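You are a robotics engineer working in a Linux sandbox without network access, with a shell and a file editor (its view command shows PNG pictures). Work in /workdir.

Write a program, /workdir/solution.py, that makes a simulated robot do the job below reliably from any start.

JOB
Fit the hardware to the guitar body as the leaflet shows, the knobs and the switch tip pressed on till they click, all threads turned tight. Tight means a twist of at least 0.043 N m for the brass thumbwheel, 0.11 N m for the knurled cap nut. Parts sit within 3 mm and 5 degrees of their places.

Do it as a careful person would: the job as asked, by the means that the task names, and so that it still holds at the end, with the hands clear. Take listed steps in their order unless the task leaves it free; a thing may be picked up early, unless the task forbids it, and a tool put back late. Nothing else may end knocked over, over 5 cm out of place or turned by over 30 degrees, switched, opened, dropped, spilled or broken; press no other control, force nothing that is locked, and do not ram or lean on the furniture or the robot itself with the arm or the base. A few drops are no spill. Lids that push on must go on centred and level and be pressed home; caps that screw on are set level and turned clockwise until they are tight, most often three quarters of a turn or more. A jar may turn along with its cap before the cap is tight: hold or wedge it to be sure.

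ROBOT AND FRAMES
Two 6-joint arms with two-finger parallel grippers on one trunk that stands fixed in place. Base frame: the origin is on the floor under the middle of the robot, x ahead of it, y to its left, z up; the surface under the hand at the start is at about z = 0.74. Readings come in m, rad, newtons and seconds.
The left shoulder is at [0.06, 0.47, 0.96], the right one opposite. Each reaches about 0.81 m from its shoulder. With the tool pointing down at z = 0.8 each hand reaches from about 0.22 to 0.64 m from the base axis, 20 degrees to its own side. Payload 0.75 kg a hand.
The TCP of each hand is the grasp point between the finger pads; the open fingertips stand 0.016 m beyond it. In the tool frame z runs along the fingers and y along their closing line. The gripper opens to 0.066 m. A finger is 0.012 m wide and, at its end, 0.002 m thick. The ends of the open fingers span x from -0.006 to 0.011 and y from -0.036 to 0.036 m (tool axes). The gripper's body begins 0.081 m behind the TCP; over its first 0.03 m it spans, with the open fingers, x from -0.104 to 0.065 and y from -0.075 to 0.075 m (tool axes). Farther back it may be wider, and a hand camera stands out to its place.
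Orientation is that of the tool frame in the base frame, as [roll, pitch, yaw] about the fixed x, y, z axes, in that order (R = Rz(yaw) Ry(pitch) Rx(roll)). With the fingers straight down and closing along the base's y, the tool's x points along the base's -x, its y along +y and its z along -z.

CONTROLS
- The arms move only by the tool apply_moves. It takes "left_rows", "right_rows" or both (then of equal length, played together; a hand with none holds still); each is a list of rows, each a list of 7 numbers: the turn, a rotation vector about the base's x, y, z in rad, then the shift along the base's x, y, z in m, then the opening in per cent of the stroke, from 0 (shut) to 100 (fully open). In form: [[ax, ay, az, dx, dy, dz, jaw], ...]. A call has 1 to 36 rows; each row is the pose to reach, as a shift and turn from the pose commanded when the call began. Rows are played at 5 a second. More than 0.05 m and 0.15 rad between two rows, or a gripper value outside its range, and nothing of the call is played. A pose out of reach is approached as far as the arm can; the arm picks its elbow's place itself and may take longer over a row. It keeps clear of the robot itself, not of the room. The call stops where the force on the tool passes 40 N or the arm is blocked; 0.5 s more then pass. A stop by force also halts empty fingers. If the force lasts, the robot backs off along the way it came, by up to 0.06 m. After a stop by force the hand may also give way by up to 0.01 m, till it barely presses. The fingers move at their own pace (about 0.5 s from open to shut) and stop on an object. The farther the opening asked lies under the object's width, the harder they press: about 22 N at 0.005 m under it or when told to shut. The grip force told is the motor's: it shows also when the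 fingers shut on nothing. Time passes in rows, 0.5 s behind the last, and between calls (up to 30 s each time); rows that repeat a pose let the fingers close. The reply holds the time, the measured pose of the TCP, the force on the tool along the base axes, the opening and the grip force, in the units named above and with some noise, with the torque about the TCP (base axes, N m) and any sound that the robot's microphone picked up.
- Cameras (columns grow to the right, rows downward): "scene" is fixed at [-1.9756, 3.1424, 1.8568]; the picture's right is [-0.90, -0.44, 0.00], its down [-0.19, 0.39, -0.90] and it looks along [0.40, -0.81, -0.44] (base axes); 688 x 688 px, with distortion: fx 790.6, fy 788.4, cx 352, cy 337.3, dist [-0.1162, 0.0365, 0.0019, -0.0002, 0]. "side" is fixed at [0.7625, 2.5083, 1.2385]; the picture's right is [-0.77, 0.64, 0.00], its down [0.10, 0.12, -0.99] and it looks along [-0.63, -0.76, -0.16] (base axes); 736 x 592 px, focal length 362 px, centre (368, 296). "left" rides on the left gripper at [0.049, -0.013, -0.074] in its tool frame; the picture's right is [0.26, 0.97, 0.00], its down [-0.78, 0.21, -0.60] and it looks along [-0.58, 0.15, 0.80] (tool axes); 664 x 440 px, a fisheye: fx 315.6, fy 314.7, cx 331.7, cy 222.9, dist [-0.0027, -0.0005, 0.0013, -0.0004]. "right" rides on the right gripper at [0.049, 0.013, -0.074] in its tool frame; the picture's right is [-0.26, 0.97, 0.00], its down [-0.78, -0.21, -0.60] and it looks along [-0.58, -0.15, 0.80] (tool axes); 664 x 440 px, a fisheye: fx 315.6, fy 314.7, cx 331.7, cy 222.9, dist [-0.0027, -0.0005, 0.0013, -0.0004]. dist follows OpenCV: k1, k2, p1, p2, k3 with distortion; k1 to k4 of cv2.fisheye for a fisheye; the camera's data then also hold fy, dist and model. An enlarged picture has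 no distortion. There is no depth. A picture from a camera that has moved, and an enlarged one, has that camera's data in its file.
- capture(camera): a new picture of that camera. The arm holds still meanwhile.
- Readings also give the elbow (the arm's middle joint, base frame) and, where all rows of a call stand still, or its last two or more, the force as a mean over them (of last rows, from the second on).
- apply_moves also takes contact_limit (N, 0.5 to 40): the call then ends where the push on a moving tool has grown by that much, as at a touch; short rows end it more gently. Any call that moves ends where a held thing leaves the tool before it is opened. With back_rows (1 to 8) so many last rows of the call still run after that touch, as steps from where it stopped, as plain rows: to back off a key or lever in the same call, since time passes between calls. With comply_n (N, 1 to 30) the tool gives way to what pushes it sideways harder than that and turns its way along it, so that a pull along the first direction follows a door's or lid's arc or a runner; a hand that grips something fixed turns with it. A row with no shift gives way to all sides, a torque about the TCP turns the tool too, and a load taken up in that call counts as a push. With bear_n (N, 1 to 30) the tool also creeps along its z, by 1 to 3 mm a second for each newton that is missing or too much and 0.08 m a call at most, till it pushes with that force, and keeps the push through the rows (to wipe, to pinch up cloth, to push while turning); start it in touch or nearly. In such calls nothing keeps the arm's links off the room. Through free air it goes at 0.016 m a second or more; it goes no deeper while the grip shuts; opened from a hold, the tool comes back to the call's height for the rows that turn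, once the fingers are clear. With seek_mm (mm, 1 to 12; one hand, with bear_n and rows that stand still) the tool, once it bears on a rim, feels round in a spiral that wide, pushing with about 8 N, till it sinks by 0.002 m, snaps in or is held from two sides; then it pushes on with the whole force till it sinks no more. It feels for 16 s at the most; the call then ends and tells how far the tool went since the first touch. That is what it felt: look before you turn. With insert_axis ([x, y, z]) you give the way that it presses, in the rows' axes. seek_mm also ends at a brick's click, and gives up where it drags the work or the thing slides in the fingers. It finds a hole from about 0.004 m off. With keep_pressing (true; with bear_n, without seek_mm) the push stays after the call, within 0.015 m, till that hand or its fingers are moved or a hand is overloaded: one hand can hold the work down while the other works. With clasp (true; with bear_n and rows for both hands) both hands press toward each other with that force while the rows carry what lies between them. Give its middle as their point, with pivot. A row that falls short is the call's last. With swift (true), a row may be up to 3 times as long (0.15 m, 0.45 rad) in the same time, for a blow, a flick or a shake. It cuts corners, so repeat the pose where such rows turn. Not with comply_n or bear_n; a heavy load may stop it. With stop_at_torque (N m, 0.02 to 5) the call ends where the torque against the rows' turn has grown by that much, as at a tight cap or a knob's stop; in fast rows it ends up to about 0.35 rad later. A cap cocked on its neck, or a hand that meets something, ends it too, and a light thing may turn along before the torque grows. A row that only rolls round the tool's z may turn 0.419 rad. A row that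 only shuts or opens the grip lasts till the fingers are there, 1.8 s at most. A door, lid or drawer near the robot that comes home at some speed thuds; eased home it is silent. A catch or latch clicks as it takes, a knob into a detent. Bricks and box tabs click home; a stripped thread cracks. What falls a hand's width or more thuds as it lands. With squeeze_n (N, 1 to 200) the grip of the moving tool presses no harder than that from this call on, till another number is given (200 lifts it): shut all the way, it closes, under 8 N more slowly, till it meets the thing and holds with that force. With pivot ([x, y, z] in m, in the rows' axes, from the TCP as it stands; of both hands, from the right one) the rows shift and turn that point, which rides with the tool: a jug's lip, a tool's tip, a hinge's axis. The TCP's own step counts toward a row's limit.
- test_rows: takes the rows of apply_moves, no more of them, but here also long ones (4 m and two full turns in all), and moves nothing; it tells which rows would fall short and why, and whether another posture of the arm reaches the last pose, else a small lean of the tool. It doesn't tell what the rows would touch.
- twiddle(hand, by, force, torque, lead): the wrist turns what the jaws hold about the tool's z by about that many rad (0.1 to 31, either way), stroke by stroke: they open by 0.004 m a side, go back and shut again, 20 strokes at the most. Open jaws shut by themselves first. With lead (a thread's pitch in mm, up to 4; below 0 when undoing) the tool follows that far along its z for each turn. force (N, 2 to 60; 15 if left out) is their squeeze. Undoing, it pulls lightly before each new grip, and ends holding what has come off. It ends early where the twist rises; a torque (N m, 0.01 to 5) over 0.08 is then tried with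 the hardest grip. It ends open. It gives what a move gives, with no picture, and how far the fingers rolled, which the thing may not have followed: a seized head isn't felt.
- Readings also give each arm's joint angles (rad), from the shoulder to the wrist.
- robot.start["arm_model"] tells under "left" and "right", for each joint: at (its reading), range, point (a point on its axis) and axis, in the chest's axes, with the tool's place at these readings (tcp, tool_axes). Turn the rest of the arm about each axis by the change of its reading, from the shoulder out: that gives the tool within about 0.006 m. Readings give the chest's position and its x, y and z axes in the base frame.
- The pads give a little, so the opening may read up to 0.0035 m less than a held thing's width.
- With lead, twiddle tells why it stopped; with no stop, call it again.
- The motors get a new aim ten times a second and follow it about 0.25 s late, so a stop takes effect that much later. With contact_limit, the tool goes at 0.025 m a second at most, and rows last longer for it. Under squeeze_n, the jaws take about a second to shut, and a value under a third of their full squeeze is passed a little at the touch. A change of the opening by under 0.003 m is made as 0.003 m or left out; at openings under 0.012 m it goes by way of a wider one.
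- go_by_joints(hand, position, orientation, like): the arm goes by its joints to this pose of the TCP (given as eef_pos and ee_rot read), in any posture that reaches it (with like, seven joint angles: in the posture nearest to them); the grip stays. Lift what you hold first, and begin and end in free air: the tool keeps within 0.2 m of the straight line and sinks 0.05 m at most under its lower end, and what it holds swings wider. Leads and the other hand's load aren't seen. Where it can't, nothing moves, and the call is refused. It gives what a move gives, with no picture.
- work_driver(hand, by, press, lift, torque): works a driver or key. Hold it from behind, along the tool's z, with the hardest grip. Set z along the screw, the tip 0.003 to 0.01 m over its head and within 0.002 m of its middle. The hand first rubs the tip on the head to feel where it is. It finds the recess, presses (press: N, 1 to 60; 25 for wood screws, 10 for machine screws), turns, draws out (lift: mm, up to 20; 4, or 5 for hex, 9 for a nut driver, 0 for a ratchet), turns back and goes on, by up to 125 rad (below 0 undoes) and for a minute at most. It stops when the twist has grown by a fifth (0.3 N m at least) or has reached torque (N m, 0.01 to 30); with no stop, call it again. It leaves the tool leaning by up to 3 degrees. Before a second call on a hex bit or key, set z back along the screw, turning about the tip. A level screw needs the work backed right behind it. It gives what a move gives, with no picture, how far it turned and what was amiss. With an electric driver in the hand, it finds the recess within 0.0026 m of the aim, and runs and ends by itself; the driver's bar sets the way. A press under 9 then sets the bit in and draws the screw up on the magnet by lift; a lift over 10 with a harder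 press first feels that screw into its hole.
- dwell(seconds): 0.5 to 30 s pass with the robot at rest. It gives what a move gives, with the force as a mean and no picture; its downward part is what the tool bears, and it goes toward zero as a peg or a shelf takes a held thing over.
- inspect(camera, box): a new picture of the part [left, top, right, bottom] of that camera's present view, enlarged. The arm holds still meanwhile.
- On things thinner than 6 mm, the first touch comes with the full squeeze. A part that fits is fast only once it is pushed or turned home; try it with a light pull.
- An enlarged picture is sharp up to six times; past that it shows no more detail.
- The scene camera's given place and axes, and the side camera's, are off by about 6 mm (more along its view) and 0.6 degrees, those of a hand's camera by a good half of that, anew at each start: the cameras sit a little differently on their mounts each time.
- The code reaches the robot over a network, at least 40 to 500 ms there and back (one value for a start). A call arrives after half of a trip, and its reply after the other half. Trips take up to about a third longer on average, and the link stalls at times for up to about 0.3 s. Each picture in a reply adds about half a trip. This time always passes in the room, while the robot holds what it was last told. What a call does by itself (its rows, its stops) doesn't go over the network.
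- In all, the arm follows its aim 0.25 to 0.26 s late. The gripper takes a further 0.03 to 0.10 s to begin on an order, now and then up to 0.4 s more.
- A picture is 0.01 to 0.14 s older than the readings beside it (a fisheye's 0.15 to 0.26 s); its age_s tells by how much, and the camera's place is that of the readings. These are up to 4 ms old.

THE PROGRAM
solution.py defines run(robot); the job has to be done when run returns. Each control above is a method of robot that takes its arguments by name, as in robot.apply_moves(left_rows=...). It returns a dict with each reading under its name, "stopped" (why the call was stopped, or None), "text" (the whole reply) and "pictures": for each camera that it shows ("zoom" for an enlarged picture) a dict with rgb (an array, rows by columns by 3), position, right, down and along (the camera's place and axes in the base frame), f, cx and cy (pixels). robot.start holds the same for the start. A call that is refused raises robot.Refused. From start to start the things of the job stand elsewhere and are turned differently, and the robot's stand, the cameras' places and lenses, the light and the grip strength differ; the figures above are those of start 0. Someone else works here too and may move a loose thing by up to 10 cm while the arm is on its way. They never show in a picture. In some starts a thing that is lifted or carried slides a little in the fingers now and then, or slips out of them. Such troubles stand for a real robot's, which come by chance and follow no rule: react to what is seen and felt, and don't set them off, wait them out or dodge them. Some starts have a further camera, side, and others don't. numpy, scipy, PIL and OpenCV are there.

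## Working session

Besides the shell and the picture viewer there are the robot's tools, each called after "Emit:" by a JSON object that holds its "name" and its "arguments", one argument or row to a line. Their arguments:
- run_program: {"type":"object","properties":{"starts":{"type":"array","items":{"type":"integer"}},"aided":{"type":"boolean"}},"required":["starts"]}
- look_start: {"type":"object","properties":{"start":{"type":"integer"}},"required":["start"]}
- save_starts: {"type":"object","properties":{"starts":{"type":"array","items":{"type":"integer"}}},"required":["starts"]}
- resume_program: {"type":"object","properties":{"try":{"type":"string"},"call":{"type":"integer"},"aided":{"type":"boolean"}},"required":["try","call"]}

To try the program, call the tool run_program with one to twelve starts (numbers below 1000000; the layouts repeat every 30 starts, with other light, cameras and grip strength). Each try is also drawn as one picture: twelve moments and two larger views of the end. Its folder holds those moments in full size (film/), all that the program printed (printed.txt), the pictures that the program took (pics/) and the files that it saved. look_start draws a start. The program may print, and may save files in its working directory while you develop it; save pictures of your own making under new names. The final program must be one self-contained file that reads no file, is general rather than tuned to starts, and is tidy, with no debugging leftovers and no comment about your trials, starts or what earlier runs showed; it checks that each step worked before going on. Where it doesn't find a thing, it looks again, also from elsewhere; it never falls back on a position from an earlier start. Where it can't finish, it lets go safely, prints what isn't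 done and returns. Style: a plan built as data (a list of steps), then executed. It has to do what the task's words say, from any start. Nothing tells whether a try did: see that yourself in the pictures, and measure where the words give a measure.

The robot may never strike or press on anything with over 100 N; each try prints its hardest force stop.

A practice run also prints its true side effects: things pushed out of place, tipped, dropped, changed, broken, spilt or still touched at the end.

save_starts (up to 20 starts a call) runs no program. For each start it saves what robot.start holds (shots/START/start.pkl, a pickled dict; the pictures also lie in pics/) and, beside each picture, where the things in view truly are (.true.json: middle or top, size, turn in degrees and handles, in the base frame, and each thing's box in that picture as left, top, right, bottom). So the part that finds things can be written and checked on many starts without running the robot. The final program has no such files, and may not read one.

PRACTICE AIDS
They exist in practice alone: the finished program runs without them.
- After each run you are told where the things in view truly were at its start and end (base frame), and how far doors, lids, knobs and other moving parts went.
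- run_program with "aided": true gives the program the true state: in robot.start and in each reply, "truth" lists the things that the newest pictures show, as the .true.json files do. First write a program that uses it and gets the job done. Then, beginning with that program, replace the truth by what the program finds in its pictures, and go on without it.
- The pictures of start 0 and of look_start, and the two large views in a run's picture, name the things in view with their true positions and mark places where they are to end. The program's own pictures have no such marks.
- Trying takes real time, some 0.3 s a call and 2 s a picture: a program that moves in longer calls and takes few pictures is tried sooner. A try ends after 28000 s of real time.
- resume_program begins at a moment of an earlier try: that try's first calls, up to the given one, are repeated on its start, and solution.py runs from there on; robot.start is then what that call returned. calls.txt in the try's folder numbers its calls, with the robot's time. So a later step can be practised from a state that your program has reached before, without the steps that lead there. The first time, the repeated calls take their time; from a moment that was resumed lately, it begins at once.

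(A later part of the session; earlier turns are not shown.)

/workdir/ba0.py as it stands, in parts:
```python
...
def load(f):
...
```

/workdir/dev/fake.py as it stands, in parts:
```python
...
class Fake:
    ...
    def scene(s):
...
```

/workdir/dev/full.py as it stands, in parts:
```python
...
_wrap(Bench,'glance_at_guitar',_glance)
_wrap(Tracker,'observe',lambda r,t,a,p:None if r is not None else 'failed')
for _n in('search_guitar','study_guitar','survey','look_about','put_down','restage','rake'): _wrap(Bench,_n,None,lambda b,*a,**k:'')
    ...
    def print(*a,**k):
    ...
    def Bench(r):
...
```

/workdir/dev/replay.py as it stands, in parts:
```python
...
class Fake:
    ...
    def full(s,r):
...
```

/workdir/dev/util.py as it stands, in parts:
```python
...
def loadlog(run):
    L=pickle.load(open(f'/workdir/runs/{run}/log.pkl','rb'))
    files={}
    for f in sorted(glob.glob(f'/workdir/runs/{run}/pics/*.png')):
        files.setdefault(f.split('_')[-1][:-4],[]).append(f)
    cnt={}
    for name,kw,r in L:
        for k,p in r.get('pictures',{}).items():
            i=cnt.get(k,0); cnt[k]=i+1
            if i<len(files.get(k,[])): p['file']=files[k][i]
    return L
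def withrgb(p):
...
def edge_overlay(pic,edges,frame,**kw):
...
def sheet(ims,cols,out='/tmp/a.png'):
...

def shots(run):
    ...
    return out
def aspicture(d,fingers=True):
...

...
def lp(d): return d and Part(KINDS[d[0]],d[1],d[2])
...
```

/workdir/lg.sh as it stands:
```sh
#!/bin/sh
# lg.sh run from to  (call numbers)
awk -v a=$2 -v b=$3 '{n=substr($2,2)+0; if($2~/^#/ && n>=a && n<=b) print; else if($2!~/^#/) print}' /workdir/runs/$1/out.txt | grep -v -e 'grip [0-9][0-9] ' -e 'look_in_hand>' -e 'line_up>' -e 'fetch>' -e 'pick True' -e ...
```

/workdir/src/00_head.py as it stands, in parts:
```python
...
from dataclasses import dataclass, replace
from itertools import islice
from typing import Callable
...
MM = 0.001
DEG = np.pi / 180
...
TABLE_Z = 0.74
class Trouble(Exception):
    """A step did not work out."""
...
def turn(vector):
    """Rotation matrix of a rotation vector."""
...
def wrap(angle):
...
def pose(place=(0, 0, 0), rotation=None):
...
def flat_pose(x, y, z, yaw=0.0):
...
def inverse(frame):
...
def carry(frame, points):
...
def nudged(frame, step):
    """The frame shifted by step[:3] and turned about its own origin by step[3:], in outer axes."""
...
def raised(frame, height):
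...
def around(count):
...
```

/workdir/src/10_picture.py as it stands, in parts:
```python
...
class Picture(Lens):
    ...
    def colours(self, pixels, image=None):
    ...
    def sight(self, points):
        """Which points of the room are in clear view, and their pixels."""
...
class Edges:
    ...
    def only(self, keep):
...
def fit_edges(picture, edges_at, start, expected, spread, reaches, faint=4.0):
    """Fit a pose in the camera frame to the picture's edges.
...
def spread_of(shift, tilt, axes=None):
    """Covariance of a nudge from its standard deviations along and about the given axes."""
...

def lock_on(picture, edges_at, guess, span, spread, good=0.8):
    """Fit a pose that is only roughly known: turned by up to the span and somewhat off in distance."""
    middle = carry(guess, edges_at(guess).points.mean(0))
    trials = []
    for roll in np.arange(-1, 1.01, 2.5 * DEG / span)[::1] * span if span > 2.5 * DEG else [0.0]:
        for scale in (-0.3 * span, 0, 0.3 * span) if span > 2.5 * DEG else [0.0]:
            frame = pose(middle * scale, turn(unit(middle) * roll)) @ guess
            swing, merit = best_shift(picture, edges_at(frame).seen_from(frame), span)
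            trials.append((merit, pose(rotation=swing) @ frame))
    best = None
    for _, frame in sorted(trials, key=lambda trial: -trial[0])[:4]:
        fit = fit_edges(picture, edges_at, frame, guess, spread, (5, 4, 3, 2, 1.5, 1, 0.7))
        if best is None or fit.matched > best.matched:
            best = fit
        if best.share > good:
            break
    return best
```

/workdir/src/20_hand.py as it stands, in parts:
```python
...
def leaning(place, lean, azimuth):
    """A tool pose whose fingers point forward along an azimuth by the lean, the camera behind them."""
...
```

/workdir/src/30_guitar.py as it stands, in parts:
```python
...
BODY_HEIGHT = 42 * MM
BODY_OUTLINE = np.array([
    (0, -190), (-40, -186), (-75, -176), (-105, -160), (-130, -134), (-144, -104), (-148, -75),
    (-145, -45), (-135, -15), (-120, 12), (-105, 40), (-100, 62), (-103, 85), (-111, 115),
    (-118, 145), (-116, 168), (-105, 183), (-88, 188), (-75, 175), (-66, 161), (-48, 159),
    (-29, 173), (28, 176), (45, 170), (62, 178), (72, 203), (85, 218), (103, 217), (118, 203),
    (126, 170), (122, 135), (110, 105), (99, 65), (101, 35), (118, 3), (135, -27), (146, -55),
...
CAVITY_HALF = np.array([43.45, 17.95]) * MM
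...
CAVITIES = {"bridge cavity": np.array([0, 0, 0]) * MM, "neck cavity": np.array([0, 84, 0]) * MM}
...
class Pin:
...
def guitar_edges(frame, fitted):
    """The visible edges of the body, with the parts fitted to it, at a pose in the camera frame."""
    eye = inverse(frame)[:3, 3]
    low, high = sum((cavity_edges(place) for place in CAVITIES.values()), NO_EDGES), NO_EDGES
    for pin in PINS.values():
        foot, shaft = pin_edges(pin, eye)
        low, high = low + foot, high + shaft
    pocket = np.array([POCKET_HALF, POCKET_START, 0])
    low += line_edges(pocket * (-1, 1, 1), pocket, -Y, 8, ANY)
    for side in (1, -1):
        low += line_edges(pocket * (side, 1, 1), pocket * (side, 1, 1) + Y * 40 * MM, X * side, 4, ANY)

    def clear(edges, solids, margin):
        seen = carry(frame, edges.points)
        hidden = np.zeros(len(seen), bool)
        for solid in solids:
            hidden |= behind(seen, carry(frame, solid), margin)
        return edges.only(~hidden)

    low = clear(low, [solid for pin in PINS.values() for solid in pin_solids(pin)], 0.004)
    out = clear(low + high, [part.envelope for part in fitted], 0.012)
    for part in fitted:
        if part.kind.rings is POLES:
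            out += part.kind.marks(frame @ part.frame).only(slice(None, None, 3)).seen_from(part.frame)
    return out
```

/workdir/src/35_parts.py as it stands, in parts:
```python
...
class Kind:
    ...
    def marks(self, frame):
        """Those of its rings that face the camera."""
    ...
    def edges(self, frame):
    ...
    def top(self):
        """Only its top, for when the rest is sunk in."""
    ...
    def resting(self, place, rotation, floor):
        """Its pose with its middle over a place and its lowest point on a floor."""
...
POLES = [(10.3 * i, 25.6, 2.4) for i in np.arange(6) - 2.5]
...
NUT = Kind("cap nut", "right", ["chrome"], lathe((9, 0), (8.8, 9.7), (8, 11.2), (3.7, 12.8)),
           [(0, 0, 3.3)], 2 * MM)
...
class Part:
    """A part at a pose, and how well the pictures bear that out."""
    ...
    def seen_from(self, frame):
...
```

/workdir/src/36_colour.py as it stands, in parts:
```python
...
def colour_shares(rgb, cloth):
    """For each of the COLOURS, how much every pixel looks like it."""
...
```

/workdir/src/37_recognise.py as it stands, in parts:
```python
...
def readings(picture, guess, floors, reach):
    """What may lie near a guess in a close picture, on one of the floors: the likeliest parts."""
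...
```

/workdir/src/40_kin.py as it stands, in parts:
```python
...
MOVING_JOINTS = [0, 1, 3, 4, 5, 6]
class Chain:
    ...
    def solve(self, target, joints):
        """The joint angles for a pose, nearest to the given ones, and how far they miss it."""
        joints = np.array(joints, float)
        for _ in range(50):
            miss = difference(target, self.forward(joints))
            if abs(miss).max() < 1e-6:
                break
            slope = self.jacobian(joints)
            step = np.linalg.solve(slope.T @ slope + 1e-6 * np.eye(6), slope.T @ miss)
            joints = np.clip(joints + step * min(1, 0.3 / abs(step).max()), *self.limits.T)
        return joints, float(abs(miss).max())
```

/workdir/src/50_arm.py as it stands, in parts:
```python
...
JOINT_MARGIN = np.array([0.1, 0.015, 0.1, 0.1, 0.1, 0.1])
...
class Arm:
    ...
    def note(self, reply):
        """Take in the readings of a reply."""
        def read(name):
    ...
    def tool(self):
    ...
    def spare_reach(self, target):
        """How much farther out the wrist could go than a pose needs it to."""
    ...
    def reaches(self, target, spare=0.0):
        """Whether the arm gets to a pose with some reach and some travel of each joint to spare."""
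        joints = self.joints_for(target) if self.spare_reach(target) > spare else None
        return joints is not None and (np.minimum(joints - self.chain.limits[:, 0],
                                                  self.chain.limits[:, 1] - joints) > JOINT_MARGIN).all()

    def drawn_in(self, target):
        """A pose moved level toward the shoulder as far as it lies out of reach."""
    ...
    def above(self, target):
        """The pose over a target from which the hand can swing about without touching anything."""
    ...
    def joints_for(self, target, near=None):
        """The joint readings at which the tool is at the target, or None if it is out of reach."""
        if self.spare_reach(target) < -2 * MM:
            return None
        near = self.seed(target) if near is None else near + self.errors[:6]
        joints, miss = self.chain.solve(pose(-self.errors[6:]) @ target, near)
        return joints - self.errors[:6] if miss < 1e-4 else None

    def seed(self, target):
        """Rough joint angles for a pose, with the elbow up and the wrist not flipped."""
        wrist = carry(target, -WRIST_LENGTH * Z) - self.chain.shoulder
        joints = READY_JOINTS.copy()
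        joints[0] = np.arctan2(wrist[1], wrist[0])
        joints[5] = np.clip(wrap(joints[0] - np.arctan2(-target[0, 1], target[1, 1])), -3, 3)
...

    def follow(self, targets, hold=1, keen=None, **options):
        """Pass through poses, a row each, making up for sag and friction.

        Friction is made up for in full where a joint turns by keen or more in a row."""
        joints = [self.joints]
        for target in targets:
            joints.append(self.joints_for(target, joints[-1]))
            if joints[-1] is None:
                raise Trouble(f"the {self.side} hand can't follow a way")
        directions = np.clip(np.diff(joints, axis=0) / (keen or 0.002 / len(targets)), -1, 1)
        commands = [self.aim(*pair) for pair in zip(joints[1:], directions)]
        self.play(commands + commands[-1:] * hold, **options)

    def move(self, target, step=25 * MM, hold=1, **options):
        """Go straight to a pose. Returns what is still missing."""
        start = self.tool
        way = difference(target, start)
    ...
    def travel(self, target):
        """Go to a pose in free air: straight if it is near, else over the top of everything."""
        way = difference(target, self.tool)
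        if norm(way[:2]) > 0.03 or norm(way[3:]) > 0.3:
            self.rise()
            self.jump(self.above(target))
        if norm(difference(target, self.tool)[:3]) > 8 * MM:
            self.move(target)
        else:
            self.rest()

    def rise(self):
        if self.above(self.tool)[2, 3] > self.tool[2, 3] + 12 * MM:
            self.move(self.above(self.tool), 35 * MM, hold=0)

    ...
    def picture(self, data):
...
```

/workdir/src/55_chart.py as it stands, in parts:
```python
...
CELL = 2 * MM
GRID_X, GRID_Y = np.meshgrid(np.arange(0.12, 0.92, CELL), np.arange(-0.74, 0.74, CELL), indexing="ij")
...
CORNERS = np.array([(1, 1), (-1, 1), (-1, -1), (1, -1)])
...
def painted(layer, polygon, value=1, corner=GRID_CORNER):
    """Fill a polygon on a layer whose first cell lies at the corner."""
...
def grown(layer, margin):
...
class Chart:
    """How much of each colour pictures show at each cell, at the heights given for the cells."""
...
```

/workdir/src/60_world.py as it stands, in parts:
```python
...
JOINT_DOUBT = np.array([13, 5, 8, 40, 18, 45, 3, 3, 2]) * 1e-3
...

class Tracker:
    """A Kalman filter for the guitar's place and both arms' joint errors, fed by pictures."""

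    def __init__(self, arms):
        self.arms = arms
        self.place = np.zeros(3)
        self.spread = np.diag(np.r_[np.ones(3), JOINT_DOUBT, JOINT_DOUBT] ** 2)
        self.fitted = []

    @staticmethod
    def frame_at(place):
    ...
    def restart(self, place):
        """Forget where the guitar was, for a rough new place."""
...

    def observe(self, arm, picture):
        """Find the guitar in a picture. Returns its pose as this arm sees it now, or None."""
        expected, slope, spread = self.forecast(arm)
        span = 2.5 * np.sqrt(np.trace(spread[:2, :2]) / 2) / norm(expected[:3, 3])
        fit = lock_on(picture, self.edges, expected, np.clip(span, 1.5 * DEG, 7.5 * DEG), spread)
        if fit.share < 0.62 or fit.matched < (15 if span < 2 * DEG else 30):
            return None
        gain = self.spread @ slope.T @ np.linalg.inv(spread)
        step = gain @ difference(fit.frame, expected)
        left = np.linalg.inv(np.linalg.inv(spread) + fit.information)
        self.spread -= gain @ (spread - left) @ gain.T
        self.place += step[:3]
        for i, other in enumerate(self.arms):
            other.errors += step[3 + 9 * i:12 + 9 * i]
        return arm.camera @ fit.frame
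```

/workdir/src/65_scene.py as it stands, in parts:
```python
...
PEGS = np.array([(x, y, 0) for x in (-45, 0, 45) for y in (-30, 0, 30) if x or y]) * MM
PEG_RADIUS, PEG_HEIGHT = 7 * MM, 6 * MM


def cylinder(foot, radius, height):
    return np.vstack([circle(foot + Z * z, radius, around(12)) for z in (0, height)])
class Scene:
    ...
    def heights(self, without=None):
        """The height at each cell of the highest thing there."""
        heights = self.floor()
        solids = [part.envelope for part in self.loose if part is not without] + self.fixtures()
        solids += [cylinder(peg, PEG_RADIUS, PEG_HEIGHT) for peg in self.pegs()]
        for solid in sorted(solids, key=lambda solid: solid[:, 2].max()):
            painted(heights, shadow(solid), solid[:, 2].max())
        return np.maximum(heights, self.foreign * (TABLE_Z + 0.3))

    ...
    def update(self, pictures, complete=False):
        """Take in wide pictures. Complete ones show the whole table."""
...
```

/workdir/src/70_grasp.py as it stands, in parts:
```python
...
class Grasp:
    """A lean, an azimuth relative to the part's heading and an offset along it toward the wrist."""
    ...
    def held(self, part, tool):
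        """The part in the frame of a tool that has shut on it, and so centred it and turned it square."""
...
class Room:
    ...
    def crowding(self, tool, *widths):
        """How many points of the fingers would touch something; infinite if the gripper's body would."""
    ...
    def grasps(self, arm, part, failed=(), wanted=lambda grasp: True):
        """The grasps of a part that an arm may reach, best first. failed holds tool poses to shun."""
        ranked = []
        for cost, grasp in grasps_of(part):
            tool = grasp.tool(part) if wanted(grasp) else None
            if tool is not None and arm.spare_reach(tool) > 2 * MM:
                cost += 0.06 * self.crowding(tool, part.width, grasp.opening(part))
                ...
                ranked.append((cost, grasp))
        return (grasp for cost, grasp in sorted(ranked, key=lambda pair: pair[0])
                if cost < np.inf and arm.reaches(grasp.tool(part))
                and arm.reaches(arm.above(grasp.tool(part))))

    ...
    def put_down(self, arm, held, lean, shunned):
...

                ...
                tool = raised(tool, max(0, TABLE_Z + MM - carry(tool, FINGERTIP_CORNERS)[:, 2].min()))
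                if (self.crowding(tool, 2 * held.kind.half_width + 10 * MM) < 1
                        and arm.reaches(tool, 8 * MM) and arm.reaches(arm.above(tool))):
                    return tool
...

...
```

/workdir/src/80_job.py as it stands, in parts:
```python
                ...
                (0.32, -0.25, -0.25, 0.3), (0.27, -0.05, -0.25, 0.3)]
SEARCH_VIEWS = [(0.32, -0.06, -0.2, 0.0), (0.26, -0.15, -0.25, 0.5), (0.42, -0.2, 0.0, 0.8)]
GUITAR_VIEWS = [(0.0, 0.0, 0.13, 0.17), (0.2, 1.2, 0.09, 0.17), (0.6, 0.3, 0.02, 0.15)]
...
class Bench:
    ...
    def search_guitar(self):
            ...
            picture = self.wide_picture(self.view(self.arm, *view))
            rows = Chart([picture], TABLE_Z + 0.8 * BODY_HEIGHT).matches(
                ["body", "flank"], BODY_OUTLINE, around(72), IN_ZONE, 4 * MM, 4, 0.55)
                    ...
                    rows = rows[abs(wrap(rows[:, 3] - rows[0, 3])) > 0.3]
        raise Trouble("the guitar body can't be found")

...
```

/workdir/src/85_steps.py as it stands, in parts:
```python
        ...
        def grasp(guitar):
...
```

```bash
cd /workdir; python3 - <<'EOF'
import re
p='src/60_world.py'; s=open(p).read()
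s=s.replace('''class Tracker:
''','''def guitar_stamps(stride):
    """For each yaw, a coarse pattern that is positive on the body's wood and negative beside it."""
    count = int(0.27 / CELL / stride) * stride
    corner = np.full(2, -count * CELL)
    stamp = painted(np.zeros((2 * count + 1,) * 2, np.float32), BODY_OUTLINE, 1, corner)
    stamp = 2 * stamp - grown(stamp, 30 * MM)
    for place in CAVITIES.values():
        painted(stamp, place[:2] + CAVITY_HALF * CORNERS, -4, corner)
    stamp = cv2.blur(stamp, (stride, stride))
    return [(yaw, cv2.warpAffine(stamp, cv2.getRotationMatrix2D((count, count), yaw / DEG, 1),
                                 stamp.shape)[::stride, ::stride]) for yaw in around(72)]


def guitar_guesses(picture, stride=4):
    """Rough places of the guitar, each with its pose in the camera frame, the likeliest first.

    They allow for the camera being tilted from where it is thought to be."""
    shares = colour_shares(cv2.GaussianBlur(picture.image, (0, 0), 1.5), picture.cloth)
    wood = 2 * shares["body"] + shares["flank"] - 1
    x, y = GRID_X[::stride, ::stride], GRID_Y[::stride, ::stride]
    cells = np.c_[x.ravel(), y.ravel(), np.full(x.size, TABLE_Z + BODY_HEIGHT)]
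    stamps, guesses = guitar_stamps(stride), []
    for tilt in product(np.array([-4, 0, 4]) * DEG, np.array([-5, -2.5, 0, 2.5, 5]) * DEG):
        camera = nudged(picture.camera, np.r_[0, 0, 0, tilt, 0])
        seen, pixels = picture.sight(carry(picture.camera @ inverse(camera), cells))
        layer = picture.colours(pixels.reshape(*x.shape, 2), wood) * seen.reshape(x.shape)
        for yaw, stamp in stamps:
            merits = cv2.filter2D(layer, -1, stamp, borderType=cv2.BORDER_CONSTANT)
            place = np.r_[cells[merits.argmax(), :2], yaw]
            guesses.append((merits.max(), place, inverse(camera) @ Tracker.frame_at(place)))
    return [guess[1:] for guess in sorted(guesses, key=lambda guess: -guess[0])]


class Tracker:
''')
s=s.replace('''    def observe(self, arm, picture):''','''    def observe(self, arm, picture, guess=None):''')
s=s.replace('''        fit = lock_on(picture, self.edges, expected, np.clip(span, 1.5 * DEG, 7.5 * DEG), spread)
''','''        if guess is None:
            fit = lock_on(picture, self.edges, expected, expected, spread,
                          np.clip(span, 1.5 * DEG, 7.5 * DEG))
        else:
            fit = lock_on(picture, self.edges, guess, expected, spread, 3 * DEG)
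''')
open(p,'w').write(s)
p='src/10_picture.py'; s=open(p).read()
s=s.replace('''def lock_on(picture, edges_at, guess, span, spread, good=0.8):
    """Fit a pose that is only roughly known: turned by up to the span and somewhat off in distance."""''','''def lock_on(picture, edges_at, guess, expected, spread, span, good=0.8):
    """Fit a pose from a guess that may be turned by up to the span and somewhat off in distance."""''')
s=s.replace('''np.arange(-1, 1.01, 2.5 * DEG / span)[::1] * span if span''','''np.linspace(-span, span, 2 * int(span / (2.5 * DEG)) + 1) if span''')
s=s.replace("fit = fit_edges(picture, edges_at, frame, guess, spread, (5, 4, 3, 2, 1.5, 1, 0.7))","fit = fit_edges(picture, edges_at, frame, expected, spread, (5, 4, 3, 2, 1.5, 1, 0.7))")
open(p,'w').write(s)
p='src/00_head.py'; s=open(p).read()
s=s.replace("from itertools import islice","from itertools import islice, product")
open(p,'w').write(s)
p='src/80_job.py'; s=open(p).read()
a=s.index('            rows = Chart([picture], TABLE_Z + 0.8'); b=s.index('        raise Trouble("the guitar body can\'t be found")')
s=s[:a]+'''            for place, guess in guitar_guesses(picture)[:12:4]:
                self.tracker.restart(place)
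                if self.tracker.observe(self.arm, picture, guess) is not None:
                    return
'''+s[b:]
open(p,'w').write(s)
EOF
sed -i "s/_wrap(Tracker,'observe',lambda r,t,a,p:/_wrap(Tracker,'observe',lambda r,t,a,p,*x:/" dev/full.py
cat >> dev/util.py <<'EOF'
def restore(run,i):
    s=pickle.load(open(f'/workdir/runs/{run}/state{i}.pkl','rb'))
    S=s['start']
    for p in S['pictures'].values(): p['rgb']=np.zeros((440,664,3))
    class R: start=S; Refused=Exception
    b=Bench(R)
    for k,d in s['arms'].items(): b.arms[k].__dict__.update(d)
    b.arm=b.arms.get(s['arm']); b.tracker.__dict__.update(s['tr']); b.scene.__dict__.update(s['scene']); b.__dict__.update(s['bench'])
    b.tracker.fitted=[lp(p) for p in s['fitted']]; b.scene.loose=[lp(p) for p in s['loose']]
    return b
def arm_at(b,L,s):
    a=b.arms[s['side']]; j=s['i']
    while 'right_eef_pos' not in L[j][2]: j-=1
    a.note(L[j][2]); a.mount=s['mount']; a.cloth=s['cloth']; return a
def gtrue(s):
    G=[t for t in s['truth'] or [] if t['name']=='guitar body']
    if G: G=G[0]; return flat_pose(G['centre'][0],G['centre'][1],.782,np.radians(G['yaw']+90))@pose((0,-.018,0))
EOF
cat > t32.py <<'EOF'
exec(open('dev/util.py').read())
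np.set_printoptions(precision=1)
rng=np.random.default_rng(1)
for run in sorted(os.path.basename(f) for f in glob.glob('runs/01[89]*')):
    L=loadlog(run); S=[s for s in shots(run) if s['tag']=='wide_picture'][:3 if run.endswith('21') else 1]
    for s in S:
      out=[]
      for k in range(4):
        b=restore(run,0); a=arm_at(b,L,s)
        if k: a.errors=a.errors+rng.normal(size=9)*JOINT_DOUBT
        p=a.picture(withrgb(s['data'])); t0=time.time()
        G=guitar_guesses(p); t1=time.time()-t0
        for n,(place,guess) in enumerate(G[:12:4]):
            b.tracker.restart(place)
            if b.tracker.observe(a,p,guess) is not None: break
        else: n='FAIL'
        out.append(f"{n} {(b.tracker.place[:2]-gtrue(s)[:2,3])*1000} {np.degrees(wrap(b.tracker.place[2])):.0f}")
      print(run,out,'%.1f %.1f'%(t1,time.time()-t0),flush=True)
EOF
OMP_NUM_THREADS=1 python3 t32.py
```

```text
018_start1 ['0 [-3.3 -0.1] -2', '0 [-4.1  2.6] -2', '0 [-3.   8.5] -0', '0 [ -3.6 -19.4] -4'] 4.3 5.2
019_start0 ['0 [-5.1  3.2] -1', '0 [2.9 4.3] -1', '0 [-3.2 -1.1] -1', '0 [-7.3  2.9] -2'] 6.2 7.3
019_start2 ['0 [-3.9 21.2] 5', '0 [-9.5 27.9] 6', '0 [ 1.6 28.6] 8', '0 [-2.  25.3] 7'] 6.2 7.4
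019_start21 ['0 [-5.5  4.8] -2', '0 [-9.3 16.8] 0', '0 [-9.6 34.9] 4', '0 [ -8.1 -10.1] -4'] 4.0 4.8
019_start21 ['2 [-5.8 10.4] -0', '0 [-10.8   8.6] -2', 'FAIL [94. 62.] 15', 'FAIL [102.  -2.] 5'] 5.8 10.4
019_start21 ['0 [3.8 5.9] -3', '0 [ 4. 12.] 0', '0 [-5.1 19.3] 1', '0 [-5.1 16.3] 2'] 5.8 6.5
019_start26 ['0 [-7.3 10.2] -2', '0 [-6.   8.1] -1', '0 [-13.4  17.7] 0', '0 [-21.1  29.8] 2'] 5.6 6.7
019_start29 ['0 [ 2.  -3.5] -1', '0 [-3.9 -5.4] -3', '0 [-2.9 -9.9] -3', '0 [-10.6   7.4] 0'] 5.6 6.6
019_start3 ['0 [  6.1 -20.2] -3', '0 [  8.6 -30.8] -5', '0 [ 10.8 -29.9] -4', '0 [ 1.6 -8.1] -1'] 5.4 6.4
019_start4 ['0 [  8.4 -27. ] -5', '0 [ 20.1 -32.5] -5', '0 [  9.5 -29. ] -6', '0 [  4.4 -21.3] -5'] 5.1 6.2
019_start5 ['0 [-0.6 -7.2] -2', '0 [  1.1 -13.2] -4', '0 [-0.9  5.4] 0', '0 [  4.9 -23.9] -6'] 4.6 5.5
019_start7 ['0 [1.9 8.4] 1', '0 [-5.2 26.7] 3', '0 [-11.6   5.8] -1', '0 [-0.5  9.7] 2'] 5.1 5.9
019_start8 ['0 [-3.5 14.9] 2', '0 [ 1.5 10.4] -0', '0 [-0.8 28. ] 7', '0 [ 1.8 16.4] 3'] 6.0 7.0
```

```bash
cd /workdir; cat > t33.py <<'EOF'
exec(open('dev/util.py').read())
np.set_printoptions(precision=2)
b=restore('019_start2',6); a=b.arms['right']
part=Part(NUT,NUT.resting(np.array([.4384,-.4099,0]),turn(Z*np.radians(-174))@turn(Y*np.radians(88)),TABLE_Z))
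g=Grasp(43*DEG,np.pi); t=g.tool(part)
for h in (0,.028,.06,.1,.15,.2): print(h,a.joints_for(raised(t,h)))
print(a.joints_for(a.above(t)))
for lean in (29,36,43,50,-25,-37):
    print(lean,[ '%.2f:%s'%(x,(lambda j: 'no' if j is None else '%.2f'%j[4])(a.joints_for(leaning((x,-.43,.76),lean*DEG,0.1)))) for x in np.arange(.25,.76,.05)])
EOF
python3 t33.py;  ./lg.sh 019_start8 0 9999 200 | grep -B3 -A22 'restage' | grep -e restage -e pick -e examine -e put_down -e look_in -e PRINT -e rake | head -40
```

```text
0 [ 0.18  0.44  2.52  0.13 -0.59 -0.15]
0.028 [ 0.18  0.32  2.53  0.15 -0.49 -0.17]
0.06 [ 0.18  0.19  2.54  0.19 -0.36 -0.22]
0.1 [ 0.18  0.03  2.52  0.37 -0.19 -0.41]
0.15 [ 0.18 -0.13  2.46 -0.66  0.06  0.62]
0.2 [ 0.18 -0.26  2.38 -0.18  0.25  0.13]
[ 0.18 -0.22  2.41 -0.24  0.19  0.19]
29 ['0.25:no', '0.30:-0.48', '0.35:-0.35', '0.40:-0.23', '0.45:-0.12', '0.50:-0.01', '0.55:0.11', '0.60:0.23', '0.65:0.37', '0.70:0.54', '0.75:0.80']
36 ['0.25:no', '0.30:-0.76', '0.35:-0.59', '0.40:-0.45', '0.45:-0.33', '0.50:-0.21', '0.55:-0.10', '0.60:0.03', '0.65:0.16', '0.70:0.32', '0.75:0.52']
43 ['0.25:no', '0.30:-1.07', '0.35:-0.86', '0.40:-0.69', '0.45:-0.55', '0.50:-0.42', '0.55:-0.30', '0.60:-0.18', '0.65:-0.06', '0.70:0.11', '0.75:0.29']
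50 ['0.25:no', '0.30:-1.41', '0.35:-1.14', '0.40:-0.94', '0.45:-0.78', '0.50:-0.64', '0.55:-0.51', '0.60:-0.38', '0.65:-0.25', '0.70:-0.11', '0.75:0.08']
-25 ['0.25:0.81', '0.30:0.92', '0.35:1.03', '0.40:1.14', '0.45:1.27', '0.50:1.42', '0.55:1.63', '0.60:no', '0.65:no', '0.70:no', '0.75:no']
-37 ['0.25:1.03', '0.30:1.15', '0.35:1.27', '0.40:1.40', '0.45:1.55', '0.50:1.74', '0.55:no', '0.60:no', '0.65:no', '0.70:no', '0.75:no']
#63 examine> knob [ 392. -216. 748.2] tilt 0 head 0 m0.84 None
#66 examine knob [ 391.6 -216.8 748.4] tilt 0 head 0 m0.90 | err [2.6 4.2 0.4] ttilt 0 tyaw -113.0
#66 restage> 
#66 pick> right knob lean 0 twist 45 off 0
#73 look_in_hand [ 3.6 -0.3 19.5] rot [0.2 1.2 0. ] m0.92
#73 put_down> 
#80 examine> bridge [308. 162. 744.5] tilt 0 head 0 m0.74 None
#85 examine bridge [308.6 161.5 745.1] tilt 0 head 2 m1.38 | err [-0.4 1.5 -1.9] ttilt 0 tyaw -89.0
#85 restage> 
#85 pick> left bridge lean 0 twist 0 off 0
#90 look_in_hand [ 2.2 0. 15.6] rot [0.3 0.1 0. ] m1.34
#90 put_down> 
#122 PRINT done: bring the guitar body within reach
#122 examine> thumbwheel [ 480. -350. 753.7] tilt 0 head 0 m0.77 lean 0 twist 330 off 0
#125 examine thumbwheel [ 477.4 -347.6 760.9] tilt 0 head 0 m1.17 | err [3.4 4.4 1.9] ttilt 0 tyaw 103.0
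#125 pick> right thumbwheel lean 0 twist 15 off 0
#279 examine> tailpiece [728. 362. 745.9] tilt 0 head 102 m0.79 None
#283 examine tailpiece [725.9 364.8 744.1] tilt 1 head 102 m1.12 | err [-3.1 7.8 -2.9] ttilt 0 tyaw -168.0
#283 restage> 
#283 pick> left tailpiece lean 43 twist 210 off 0
#288 PRINT tailpiece onto the studs: the tailpiece slipped out of the fingers
#314 update cream pickup 540 260 m0.89; black pickup 476 468 m0.79; tailpiece 728 358 m0.89; knob 700 -316 m0.86; cap nut 462 -454 m0.84; switch tip 652 -442 m0.78; cap nut 432 -340 m0.65; knob 401 -4
#314 examine> tailpiece [728. 358. 745.9] tilt 0 head 132 m0.89 None
#317 examine tailpiece [726.8 359.9 743.8] tilt 0 head 132 m1.36 | err [-3.2 7.9 -3.2] ttilt 0 tyaw -139.0
#317 restage> 
#317 pick> left tailpiece lean 43 twist 180 off 0
#326 look_in_hand [ 6.4 0.2 19.7] rot [-0.3 42.9 0. ] m1.20
#326 put_down> 
#333 examine> tailpiece [388.4 356.3 744.9] tilt 0 head 161 m1.20 lean 15 twist 180 off 0
#337 examine tailpiece [388.5 355.3 744.9] tilt 1 head 161 m1.40 | err [-1.5 4.3 -2.1] ttilt 0 tyaw -110.0
#337 pick> left tailpiece lean 15 twist 180 off 0
#361 examine> cap nut [ 432. -340. 746.4] tilt 0 head 0 m0.65 lean 0 twist 15 off 0
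#374 examine cap nut [ 429.4 -340.8 751. ] tilt 85 head -150 m0.89 | err [2.4 4.2 2. ] ttilt 88 tyaw 122.0
#374 restage> 
#374 pick> right cap nut lean -37 twist 0 off 0
#385 look_in_hand [ 8.4 -0. 14.4] rot [ 0.5 49.5 0. ] m0.79
#385 put_down> 
#390 PRINT cap nut onto the near stud: the cap nut slipped out of the fingers
#401 examine> cap nut [ 462. -454. 746.4] tilt 0 head 0 m0.84 lean 0 twist 0 off 0
#404 examine cap nut [ 461.3 -451.8 747. ] tilt 0 head 0 m0.77 | err [ 4.3 4.2 -0. ] ttilt 0 tyaw -156.0
```

```bash
cd /workdir; cat > t34.py <<'EOF'
exec(open('dev/util.py').read())
np.set_printoptions(precision=2)
for run in sorted(os.path.basename(f) for f in glob.glob('runs/019*')):
    L=[l for l in loadlog(run) if l[0]!='note']
    for side in ('left','right'):
        prev=None; n=0
        for i,(name,kw,r) in enumerate(L):
            if side+'_joint angles' not in r: continue
            j=np.array(r[side+'_joint angles'])[MOVING_JOINTS]
            if prev is not None and name=='apply_moves' and (abs(j[3]-prev[3])>.7 or j[4]*prev[4]<0) and n<8:
                n+=1; print(run,side,i,len(kw[side+'_rows']),prev[3:],j[3:],'%.1fs'%(r['clock']-t),r['stopped'],[l for l in r['text'].splitlines() if 'short' in l or 'reach' in l])
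            prev=j; t=r['clock']
EOF
python3 t34.py;  ./lg.sh 019_start8 374 392 200 | grep '^#'
```

```text
019_start2 left 326 8 [0.01 0.35 0.08] [-0.01 -0.14  0.1 ] 2.3s None []
019_start2 left 331 5 [ 0.08 -0.12  0.02] [ 0.27  0.   -0.17] 1.9s None ["left hand out of reach, approached as far as the arm can: row 2 (row 2: the arm can't take that pose from this posture; short by 0.012 m and 0.017 rad)"]
019_start26 left 254 8 [-0.04  0.19  0.02] [-0.01 -0.58 -0.01] 2.5s None []
019_start26 left 259 5 [-0.02 -0.52 -0.01] [ 0.02  0.16 -0.05] 2.5s None []
019_start29 left 312 11 [ 0.25  0.26 -0.24] [ 1.44  0.08 -1.45] 2.9s None []
019_start29 left 342 9 [ 0.05  0.11 -0.01] [ 0.03 -0.77  0.02] 2.5s None []
019_start29 left 347 5 [ 0.04 -0.71  0.01] [0.04 0.1  0.01] 2.0s None []
019_start3 right 539 28 [ 0.54  0.63 -0.57] [-0.77  1.26  2.13] 6.5s None []
019_start5 left 299 7 [0.04 0.45 0.03] [ 0.   -0.08  0.06] 2.2s None []
019_start5 left 308 7 [-0.02 -0.02  0.09] [0.04 0.36 0.03] 2.7s None []
019_start8 left 329 8 [0.04 0.2  0.04] [ 0.03 -0.61  0.04] 2.3s None []
019_start8 left 334 5 [ 0.04 -0.56  0.04] [0.03 0.19 0.05] 2.1s None []
019_start8 right 377 7 [0.44 0.36 2.42] [2.47 0.28 0.34] 2.2s None []
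019_start8 right 386 4 [2.35 0.27 0.46] [0.48 0.37 2.39] 3.0s None []
#374 examine cap nut [ 429.4 -340.8 751. ] tilt 85 head -150 m0.89 | err [2.4 4.2 2. ] ttilt 88 tyaw 122.0
#374 restage> 
#374 pick> right cap nut lean -37 twist 0 off 0
#379 move miss [ 0.6 0.1 -0.2] z 777.0 F [-1.9 -0.3 2.6]
#380 move miss [ 0. 1.5 -0.4] z 757.6 F [-1.2 -0.2 2.7]
#381 move miss [-0.1 -1.5 -0.8] z 758.1 F [-2.1 -0.4 1.3]
#382 move miss [ 0.5 -0.1 0.1] z 757.1 F [ 1.4 -0.5 1.6]
#383 grip 0 -> F [ 1. 0.4 -0.5]
#384 move miss [-0.2 -2.4 -2.1] z 799.2 F [ 2.6 2.1 -3.5]
#385 look_in_hand [ 8.4 -0. 14.4] rot [ 0.5 49.5 0. ] m0.79
#385 put_down> 
#386 move miss [ 0.9 -1.1 -0.8] z 931.9 F [-1. -0.4 -2.2]
#390 PRINT cap nut onto the near stud: the cap nut slipped out of the fingers
#390 recover> 
#391 grip 0 -> F [ 0.5 1. -0.4]
```

```bash
cd /workdir; cat > calls.py <<'EOF'
exec(open('dev/util.py').read())
np.set_printoptions(precision=2)
run,a,b,side=sys.argv[1],int(sys.argv[2]),int(sys.argv[3]),sys.argv[4]
L=[l for l in loadlog(run) if l[0]!='note']
for i in range(a,b+1):
    name,kw,r=L[i]
    if side+'_joint angles' not in r: print(i,name,r.get('refused','')); continue
    print(i,name,len(kw.get(side+'_rows',[])),np.round(np.array(r[side+'_eef_pos'])*1000).tolist(),np.array(r[side+'_joint angles'])[MOVING_JOINTS],'w',r[side+'_gripper_width'],'F',r[side+'_ft_force'],r['stopped'] or '',[l[:160] for l in r['text'].splitlines() if 'short' in l or 'heard' in l])
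EOF
python3 calls.py 019_start8 383 391 right; python3 calls.py 019_start8 283 290 left; ./lg.sh 019_start8 391 470 200 | grep -e examine -e pick -e update -e restage -e PRINT
```

```text
383 apply_moves 4 [414.0, -339.0, 757.0] [0.26 0.44 2.43 2.63 0.38 0.18] w 0.0163 F [1.0, 0.4, -0.5]  []
384 apply_moves 5 [415.0, -338.0, 798.0] [0.26 0.28 2.44 2.35 0.27 0.46] w 0.0163 F [2.6, 2.1, -3.5]  []
385 inspect 
386 apply_moves 4 [417.0, -341.0, 930.0] [ 0.26 -0.13  2.33  0.48  0.37  2.39] w 0.0163 F [-1.0, -0.4, -2.2]  []
387 go_by_joints it found no way there; nothing moved
388 apply_moves 36 [380.0, -351.0, 941.0] [-0.01 -0.13  2.33  0.94  0.85 -1.16] w 0.0163 F [-1.9, 0.9, 0.5]  []
389 apply_moves 8 [378.0, -350.0, 955.0] [-0.06 -0.13  2.33  1.04  0.95 -1.94] w 0.0163 F [0.1, 0.6, -0.5]  []
390 apply_moves 9 [374.0, -348.0, 855.0] [-0.07  0.17  2.44  1.35  0.82 -2.44] w 0.0 F [0.2, 0.7, 1.6] stopped in row 5 (right hand): the held thing left the tool; the commanded pose is now the measured one ['heard: thud']
391 apply_moves 1 [374.0, -348.0, 855.0] [-0.07  0.17  2.44  1.35  0.82 -2.44] w 0.0 F [0.5, 1.0, -0.4]  []
283 inspect 
284 apply_moves 3 [725.0, 372.0, 786.0] [-0.01  1.09  0.9   0.84  0.76 -1.28] w 0.047 F [0.2, -0.5, 1.6]  []
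285 apply_moves 3 [725.0, 372.0, 766.0] [-0.01  1.13  0.88  0.85  0.74 -1.3 ] w 0.047 F [-6.3, 0.1, 1.9]  []
286 apply_moves 2 [725.0, 372.0, 764.0] [-0.01  1.13  0.87  0.86  0.75 -1.3 ] w 0.047 F [-6.2, -0.3, 2.8]  []
287 apply_moves 4 [725.0, 371.0, 765.0] [-0.01  1.13  0.87  0.86  0.75 -1.3 ] w 0.0173 F [-2.1, 0.6, 0.0]  []
288 apply_moves 5 [723.0, 371.0, 803.0] [-0.01  1.05  0.9   0.82  0.79 -1.24] w 0.0 F [-2.9, -0.1, 1.0] stopped in row 5 (left hand): the held thing left the tool; the commanded pose is now the measured one []
289 apply_moves 1 [723.0, 371.0, 803.0] [-0.01  1.05  0.9   0.82  0.79 -1.24] w 0.0 F [-3.0, 0.0, 0.7]  []
290 apply_moves 3 [724.0, 371.0, 803.0] [-0.01  1.05  0.9   0.82  0.79 -1.24] w 0.01 F [1.1, -0.2, 0.8]  []
#401 examine> cap nut [ 462. -454. 746.4] tilt 0 head 0 m0.84 lean 0 twist 0 off 0
#404 examine cap nut [ 461.3 -451.8 747. ] tilt 0 head 0 m0.77 | err [ 4.3 4.2 -0. ] ttilt 0 tyaw -156.0
#404 pick> right cap nut lean 0 twist 0 off 0
```

```bash
cd /workdir; python3 - <<'EOF'
def sub(p,a,b):
    s=open(p).read(); assert s.count(a)==1,(p,a,s.count(a)); open(p,'w').write(s.replace(a,b))
K='src/40_kin.py'; A='src/50_arm.py'; G='src/70_grasp.py'
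sub(K,'''        """The joint angles for a pose, nearest to the given ones, and how far they miss it."""
        joints = np.array(joints, float)
''','''        """Joint angles for a pose, from rough ones and heedless of limits, and how far they miss it."""
        joints = np.array(joints, float)
''')
sub(K,'''            joints = np.clip(joints + step * min(1, 0.3 / abs(step).max()), *self.limits.T)
        return joints, float(abs(miss).max())
''','''            joints += step * min(1, 0.3 / abs(step).max())
            joints[:3] = np.clip(joints[:3], *self.limits[:3].T)
        return joints, float(abs(miss).max())

    def allows(self, joints, margin=0.0):
        return bool(np.all((joints > self.limits[:, 0] + margin) & (joints < self.limits[:, 1] - margin)))
''')
sub(A,'''        """Whether the arm gets to a pose with some reach and some travel of each joint to spare."""
        joints = self.joints_for(target) if self.spare_reach(target) > spare else None
        return joints is not None and (np.minimum(joints - self.chain.limits[:, 0],
                                                  self.chain.limits[:, 1] - joints) > JOINT_MARGIN).all()
''','''        """Whether the arm gets down to a pose with some reach and travel of each joint to spare."""
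        high = self.joints_for(self.above(target)) if self.spare_reach(target) > spare else None
        low = None if high is None else self.joints_for(target, high)
        return low is not None and self.chain.allows(np.array([high, low]), JOINT_MARGIN)
''')
sub(A,'''        """The joint readings at which the tool is at the target, or None if it is out of reach."""
        if self.spare_reach(target) < -2 * MM:
            return None
        near = self.seed(target) if near is None else near + self.errors[:6]
        joints, miss = self.chain.solve(pose(-self.errors[6:]) @ target, near)
        return joints - self.errors[:6] if miss < 1e-4 else None
''','''        """The joint readings at which the tool is at the target, or None if it is out of reach.

        Of the wrist's two postures it takes the one nearer to the given readings."""
        if self.spare_reach(target) < -2 * MM:
            return None
        rough = self.seed(target) if near is None else near + self.errors[:6]
        joints, miss = self.chain.solve(pose(-self.errors[6:]) @ target, rough)
        if abs(wrap(joints[3] - rough[3])) > np.pi / 2:
            joints[3:] = joints[3] + np.pi, -joints[4], joints[5] + np.pi
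        middle = np.zeros(6) if near is None else rough
        return middle + wrap(joints - middle) - self.errors[:6] if miss < 1e-4 else None
''')
sub(A,'''        joints = self.joints_for(target)
        if joints is None:
            raise Trouble(f"the {self.side} hand can't reach a pose")
''','''        joints = self.joints_for(target)
        if joints is None:
            raise Trouble(f"the {self.side} hand can't reach a pose")
        joints = np.clip(joints, *(self.chain.limits + (0.02, -0.02)).T)
''')
sub(A,'''        joints = [self.joints]
        for target in targets:
            joints.append(self.joints_for(target, joints[-1]))
            if joints[-1] is None:
                raise Trouble(f"the {self.side} hand can't follow a way")
        directions''','''        joints = [self.joints]
        for target in targets:
            joints.append(self.joints_for(target, joints[-1]))
            if joints[-1] is None:
                raise Trouble(f"the {self.side} hand can't follow a way")
        joints = np.array(joints)
        if roughly and (abs(joints[:, 4]).min() < 0.15 or np.ptp(joints[:, 3]) > 0.6):
            end = self.joints_for(targets[-1], self.joints)
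            joints[:, 3:] = np.linspace(self.joints[3:], (joints[-1] if end is None else end)[3:], len(joints))
        if not self.chain.allows(joints[1:], -0.03):
            raise Trouble(f"a joint of the {self.side} arm is at its end")
        directions''')
sub(A,'''    def follow(self, targets, hold=1, keen=None, **options):
        """Pass through poses, a row each, making up for sag and friction.

        Friction is made up for in full where a joint turns by keen or more in a row."""''','''    def follow(self, targets, hold=1, keen=None, roughly=False, **options):
        """Pass through poses, a row each, making up for sag and friction.

        Friction is made up for in full where a joint turns by keen or more in a row. Going roughly,
        the wrist's joints turn evenly through its stretched pose, where they would else whirl round."""''')
sub(A,'''            self.move(target)
        else:''','''            self.move(target, roughly=True)
        else:''')
sub(A,"self.move(self.above(self.tool), 35 * MM, hold=0)","self.move(self.above(self.tool), 35 * MM, hold=0, roughly=True)")
sub(G,'''                if cost < np.inf and arm.reaches(grasp.tool(part))
                and arm.reaches(arm.above(grasp.tool(part))))''','''                if cost < np.inf and arm.reaches(grasp.tool(part)))''')
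sub(G,'''                if (self.crowding(tool, 2 * held.kind.half_width + 10 * MM) < 1
                        and arm.reaches(tool, 8 * MM) and arm.reaches(arm.above(tool))):''','''                if self.crowding(tool, 2 * held.kind.half_width + 10 * MM) < 1 and arm.reaches(tool, 8 * MM):''')
S='src/65_scene.py'
sub(S,"        return np.maximum(heights, self.foreign * (TABLE_Z + 0.3))","        return np.maximum(heights, self.foreign * np.where(NEAR_DECK, DECK_Z, TABLE_Z + 0.3))")
sub(S,"PEG_RADIUS, PEG_HEIGHT = 7 * MM, 6 * MM\n","PEG_RADIUS, PEG_HEIGHT = 7 * MM, 6 * MM\nNEAR_DECK = (GRID_X < 0.22) & (abs(GRID_Y) < 0.35)     # the deck on which the arms stand\nDECK_Z = 0.845\n")
J='src/80_job.py'
sub(J,"SEARCH_VIEWS = [(0.32, -0.06, -0.2, 0.0), (0.26, -0.15, -0.25, 0.5), (0.42, -0.2, 0.0, 0.8)]","SEARCH_VIEWS = [(0.32, -0.06, -0.2, 0.0), (0.42, -0.2, 0.0, 0.8), (0.26, -0.15, -0.25, 0.5)]")
EOF
cat > t35.py <<'EOF'
# glance statistics in line_up
exec(open('dev/util.py').read())
np.set_printoptions(precision=1)
import collections
for run in ('019_start0','019_start7','019_start8','019_start26','019_start3'):
    out=[]
    for s in shots(run):
        if s['tag']!='glance_at_guitar' or not s['held']: continue
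        p=aspicture(s); held=lp(s['held']); p.blockers.append(carry(inverse(p.camera),held.seen_from(s['tool']).envelope))
        G=Tracker.frame_at(s['place']); f=inverse(p.camera)@G; fitted=[lp(x) for x in s['fitted']]
        sp=spread_of(1.2*MM,.4*DEG)
        fit=lock_on(p,lambda fr:guitar_edges(fr,fitted),f,f,sp,1.5*DEG)
        out.append('%s %d/%d'%(held.kind.name[:5],fit.matched,fit.matched+fit.missed))
    print(run,'; '.join(out))
EOF
OMP_NUM_THREADS=1 python3 t35.py
```

```text
019_start0 thumb 140/145; thumb 126/132; bridg 139/142; tailp 145/146; cap n 90/90; cap n 56/59; cream 57/57; black 34/36; knob 58/58
019_start7 thumb 123/135; thumb 93/111; bridg 116/127; tailp 122/127; cap n 52/53; cap n 66/71; cream 45/46; black 13/28; black 11/27; black 20/35; black 21/36
019_start8 thumb 143/151; thumb 136/146; bridg 105/113; tailp 110/112; cap n 91/93; cap n 60/60; cream 42/42; cream 44/44; black 31/34; knob 49/57; knob 39/39; switc 42/58
019_start26 thumb 145/151; thumb 99/103; bridg 128/134; tailp 136/136; cap n 74/74; cap n 50/50; cream 50/50; black 32/36; knob 43/55; knob 30/30; switc 48/48
019_start3 thumb 3/147; thumb 1/112; bridg 10/141; bridg 0/137; bridg 4/136; tailp 6/117; cap n 7/112; cap n 2/55; cream 2/45; black 0/27; knob 0/58
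```

```bash
cd /workdir; sed -i "s|for f in sorted(glob.glob(f'/workdir/runs/{run}/pics/\*.png')):|for f in sorted(glob.glob(f'/workdir/runs/{run}/pics/*.png'),key=lambda f:int(os.path.basename(f).split('_')[0])):|" dev/util.py; python3 - <<'EOF'
def sub(p,a,b):
    s=open(p).read(); assert s.count(a)==1,(p,a,s.count(a)); open(p,'w').write(s.replace(a,b))
sub('src/30_guitar.py','''            out += part.kind.marks(frame @ part.frame).only(slice(None, None, 3)).seen_from(part.frame)
''','''            top = part.kind.top().edges(frame @ part.frame).only(slice(None, None, 3))
            out += clear(top.seen_from(part.frame), [other.envelope for other in fitted
                                                     if other.kind.rings is not POLES], 0.012)
''')
EOF
OMP_NUM_THREADS=1 python3 t35.py
cat > t36.py <<'EOF'
exec(open('dev/util.py').read())
ims=[]
for run,name,k in (('019_start7','black',0),('019_start7','black',2),('019_start8','switch',0),('019_start26','knob',0),('019_start26','knob',1),('019_start8','black',0)):
    s=[s for s in shots(run) if s['tag']=='glance_at_guitar' and s['held'] and s['held'][0].startswith(name)][k]
    p=aspicture(s); held=lp(s['held']); p.blockers.append(carry(inverse(p.camera),held.seen_from(s['tool']).envelope))
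    G=Tracker.frame_at(s['place']); f=inverse(p.camera)@G; fitted=[lp(x) for x in s['fitted']]
    fit=lock_on(p,lambda fr:guitar_edges(fr,fitted),f,f,spread_of(1.2*MM,.4*DEG),1.5*DEG)
    ims.append(edge_overlay(p,guitar_edges(fit.frame,fitted),fit.frame,sc=.8,rad=20,text='%d/%d'%(fit.matched,fit.missed)))
sheet(ims,3)
EOF
python3 t36.py
```

```text
019_start0 thumb 140/145; thumb 126/132; bridg 139/142; tailp 145/146; cap n 90/90; cap n 56/59; cream 57/57; black 48/50; knob 71/72
019_start7 thumb 123/135; thumb 93/111; bridg 116/127; tailp 122/127; cap n 52/53; cap n 66/71; cream 45/46; black 31/42; black 29/41; black 31/49; black 37/50
019_start8 thumb 143/151; thumb 136/146; bridg 105/113; tailp 110/112; cap n 91/93; cap n 60/60; cream 42/42; cream 44/44; black 45/48; knob 76/83; knob 39/41; switc 65/87
019_start26 thumb 145/151; thumb 99/103; bridg 128/134; tailp 136/136; cap n 74/74; cap n 50/50; cream 50/50; black 46/50; knob 64/71; knob 30/30; switc 71/75
019_start3 thumb 135/147; thumb 93/112; bridg 133/141; bridg 129/138; bridg 128/137; tailp 112/114; cap n 104/109; cap n 56/57; cream 45/45; black 37/41; knob 70/74
```

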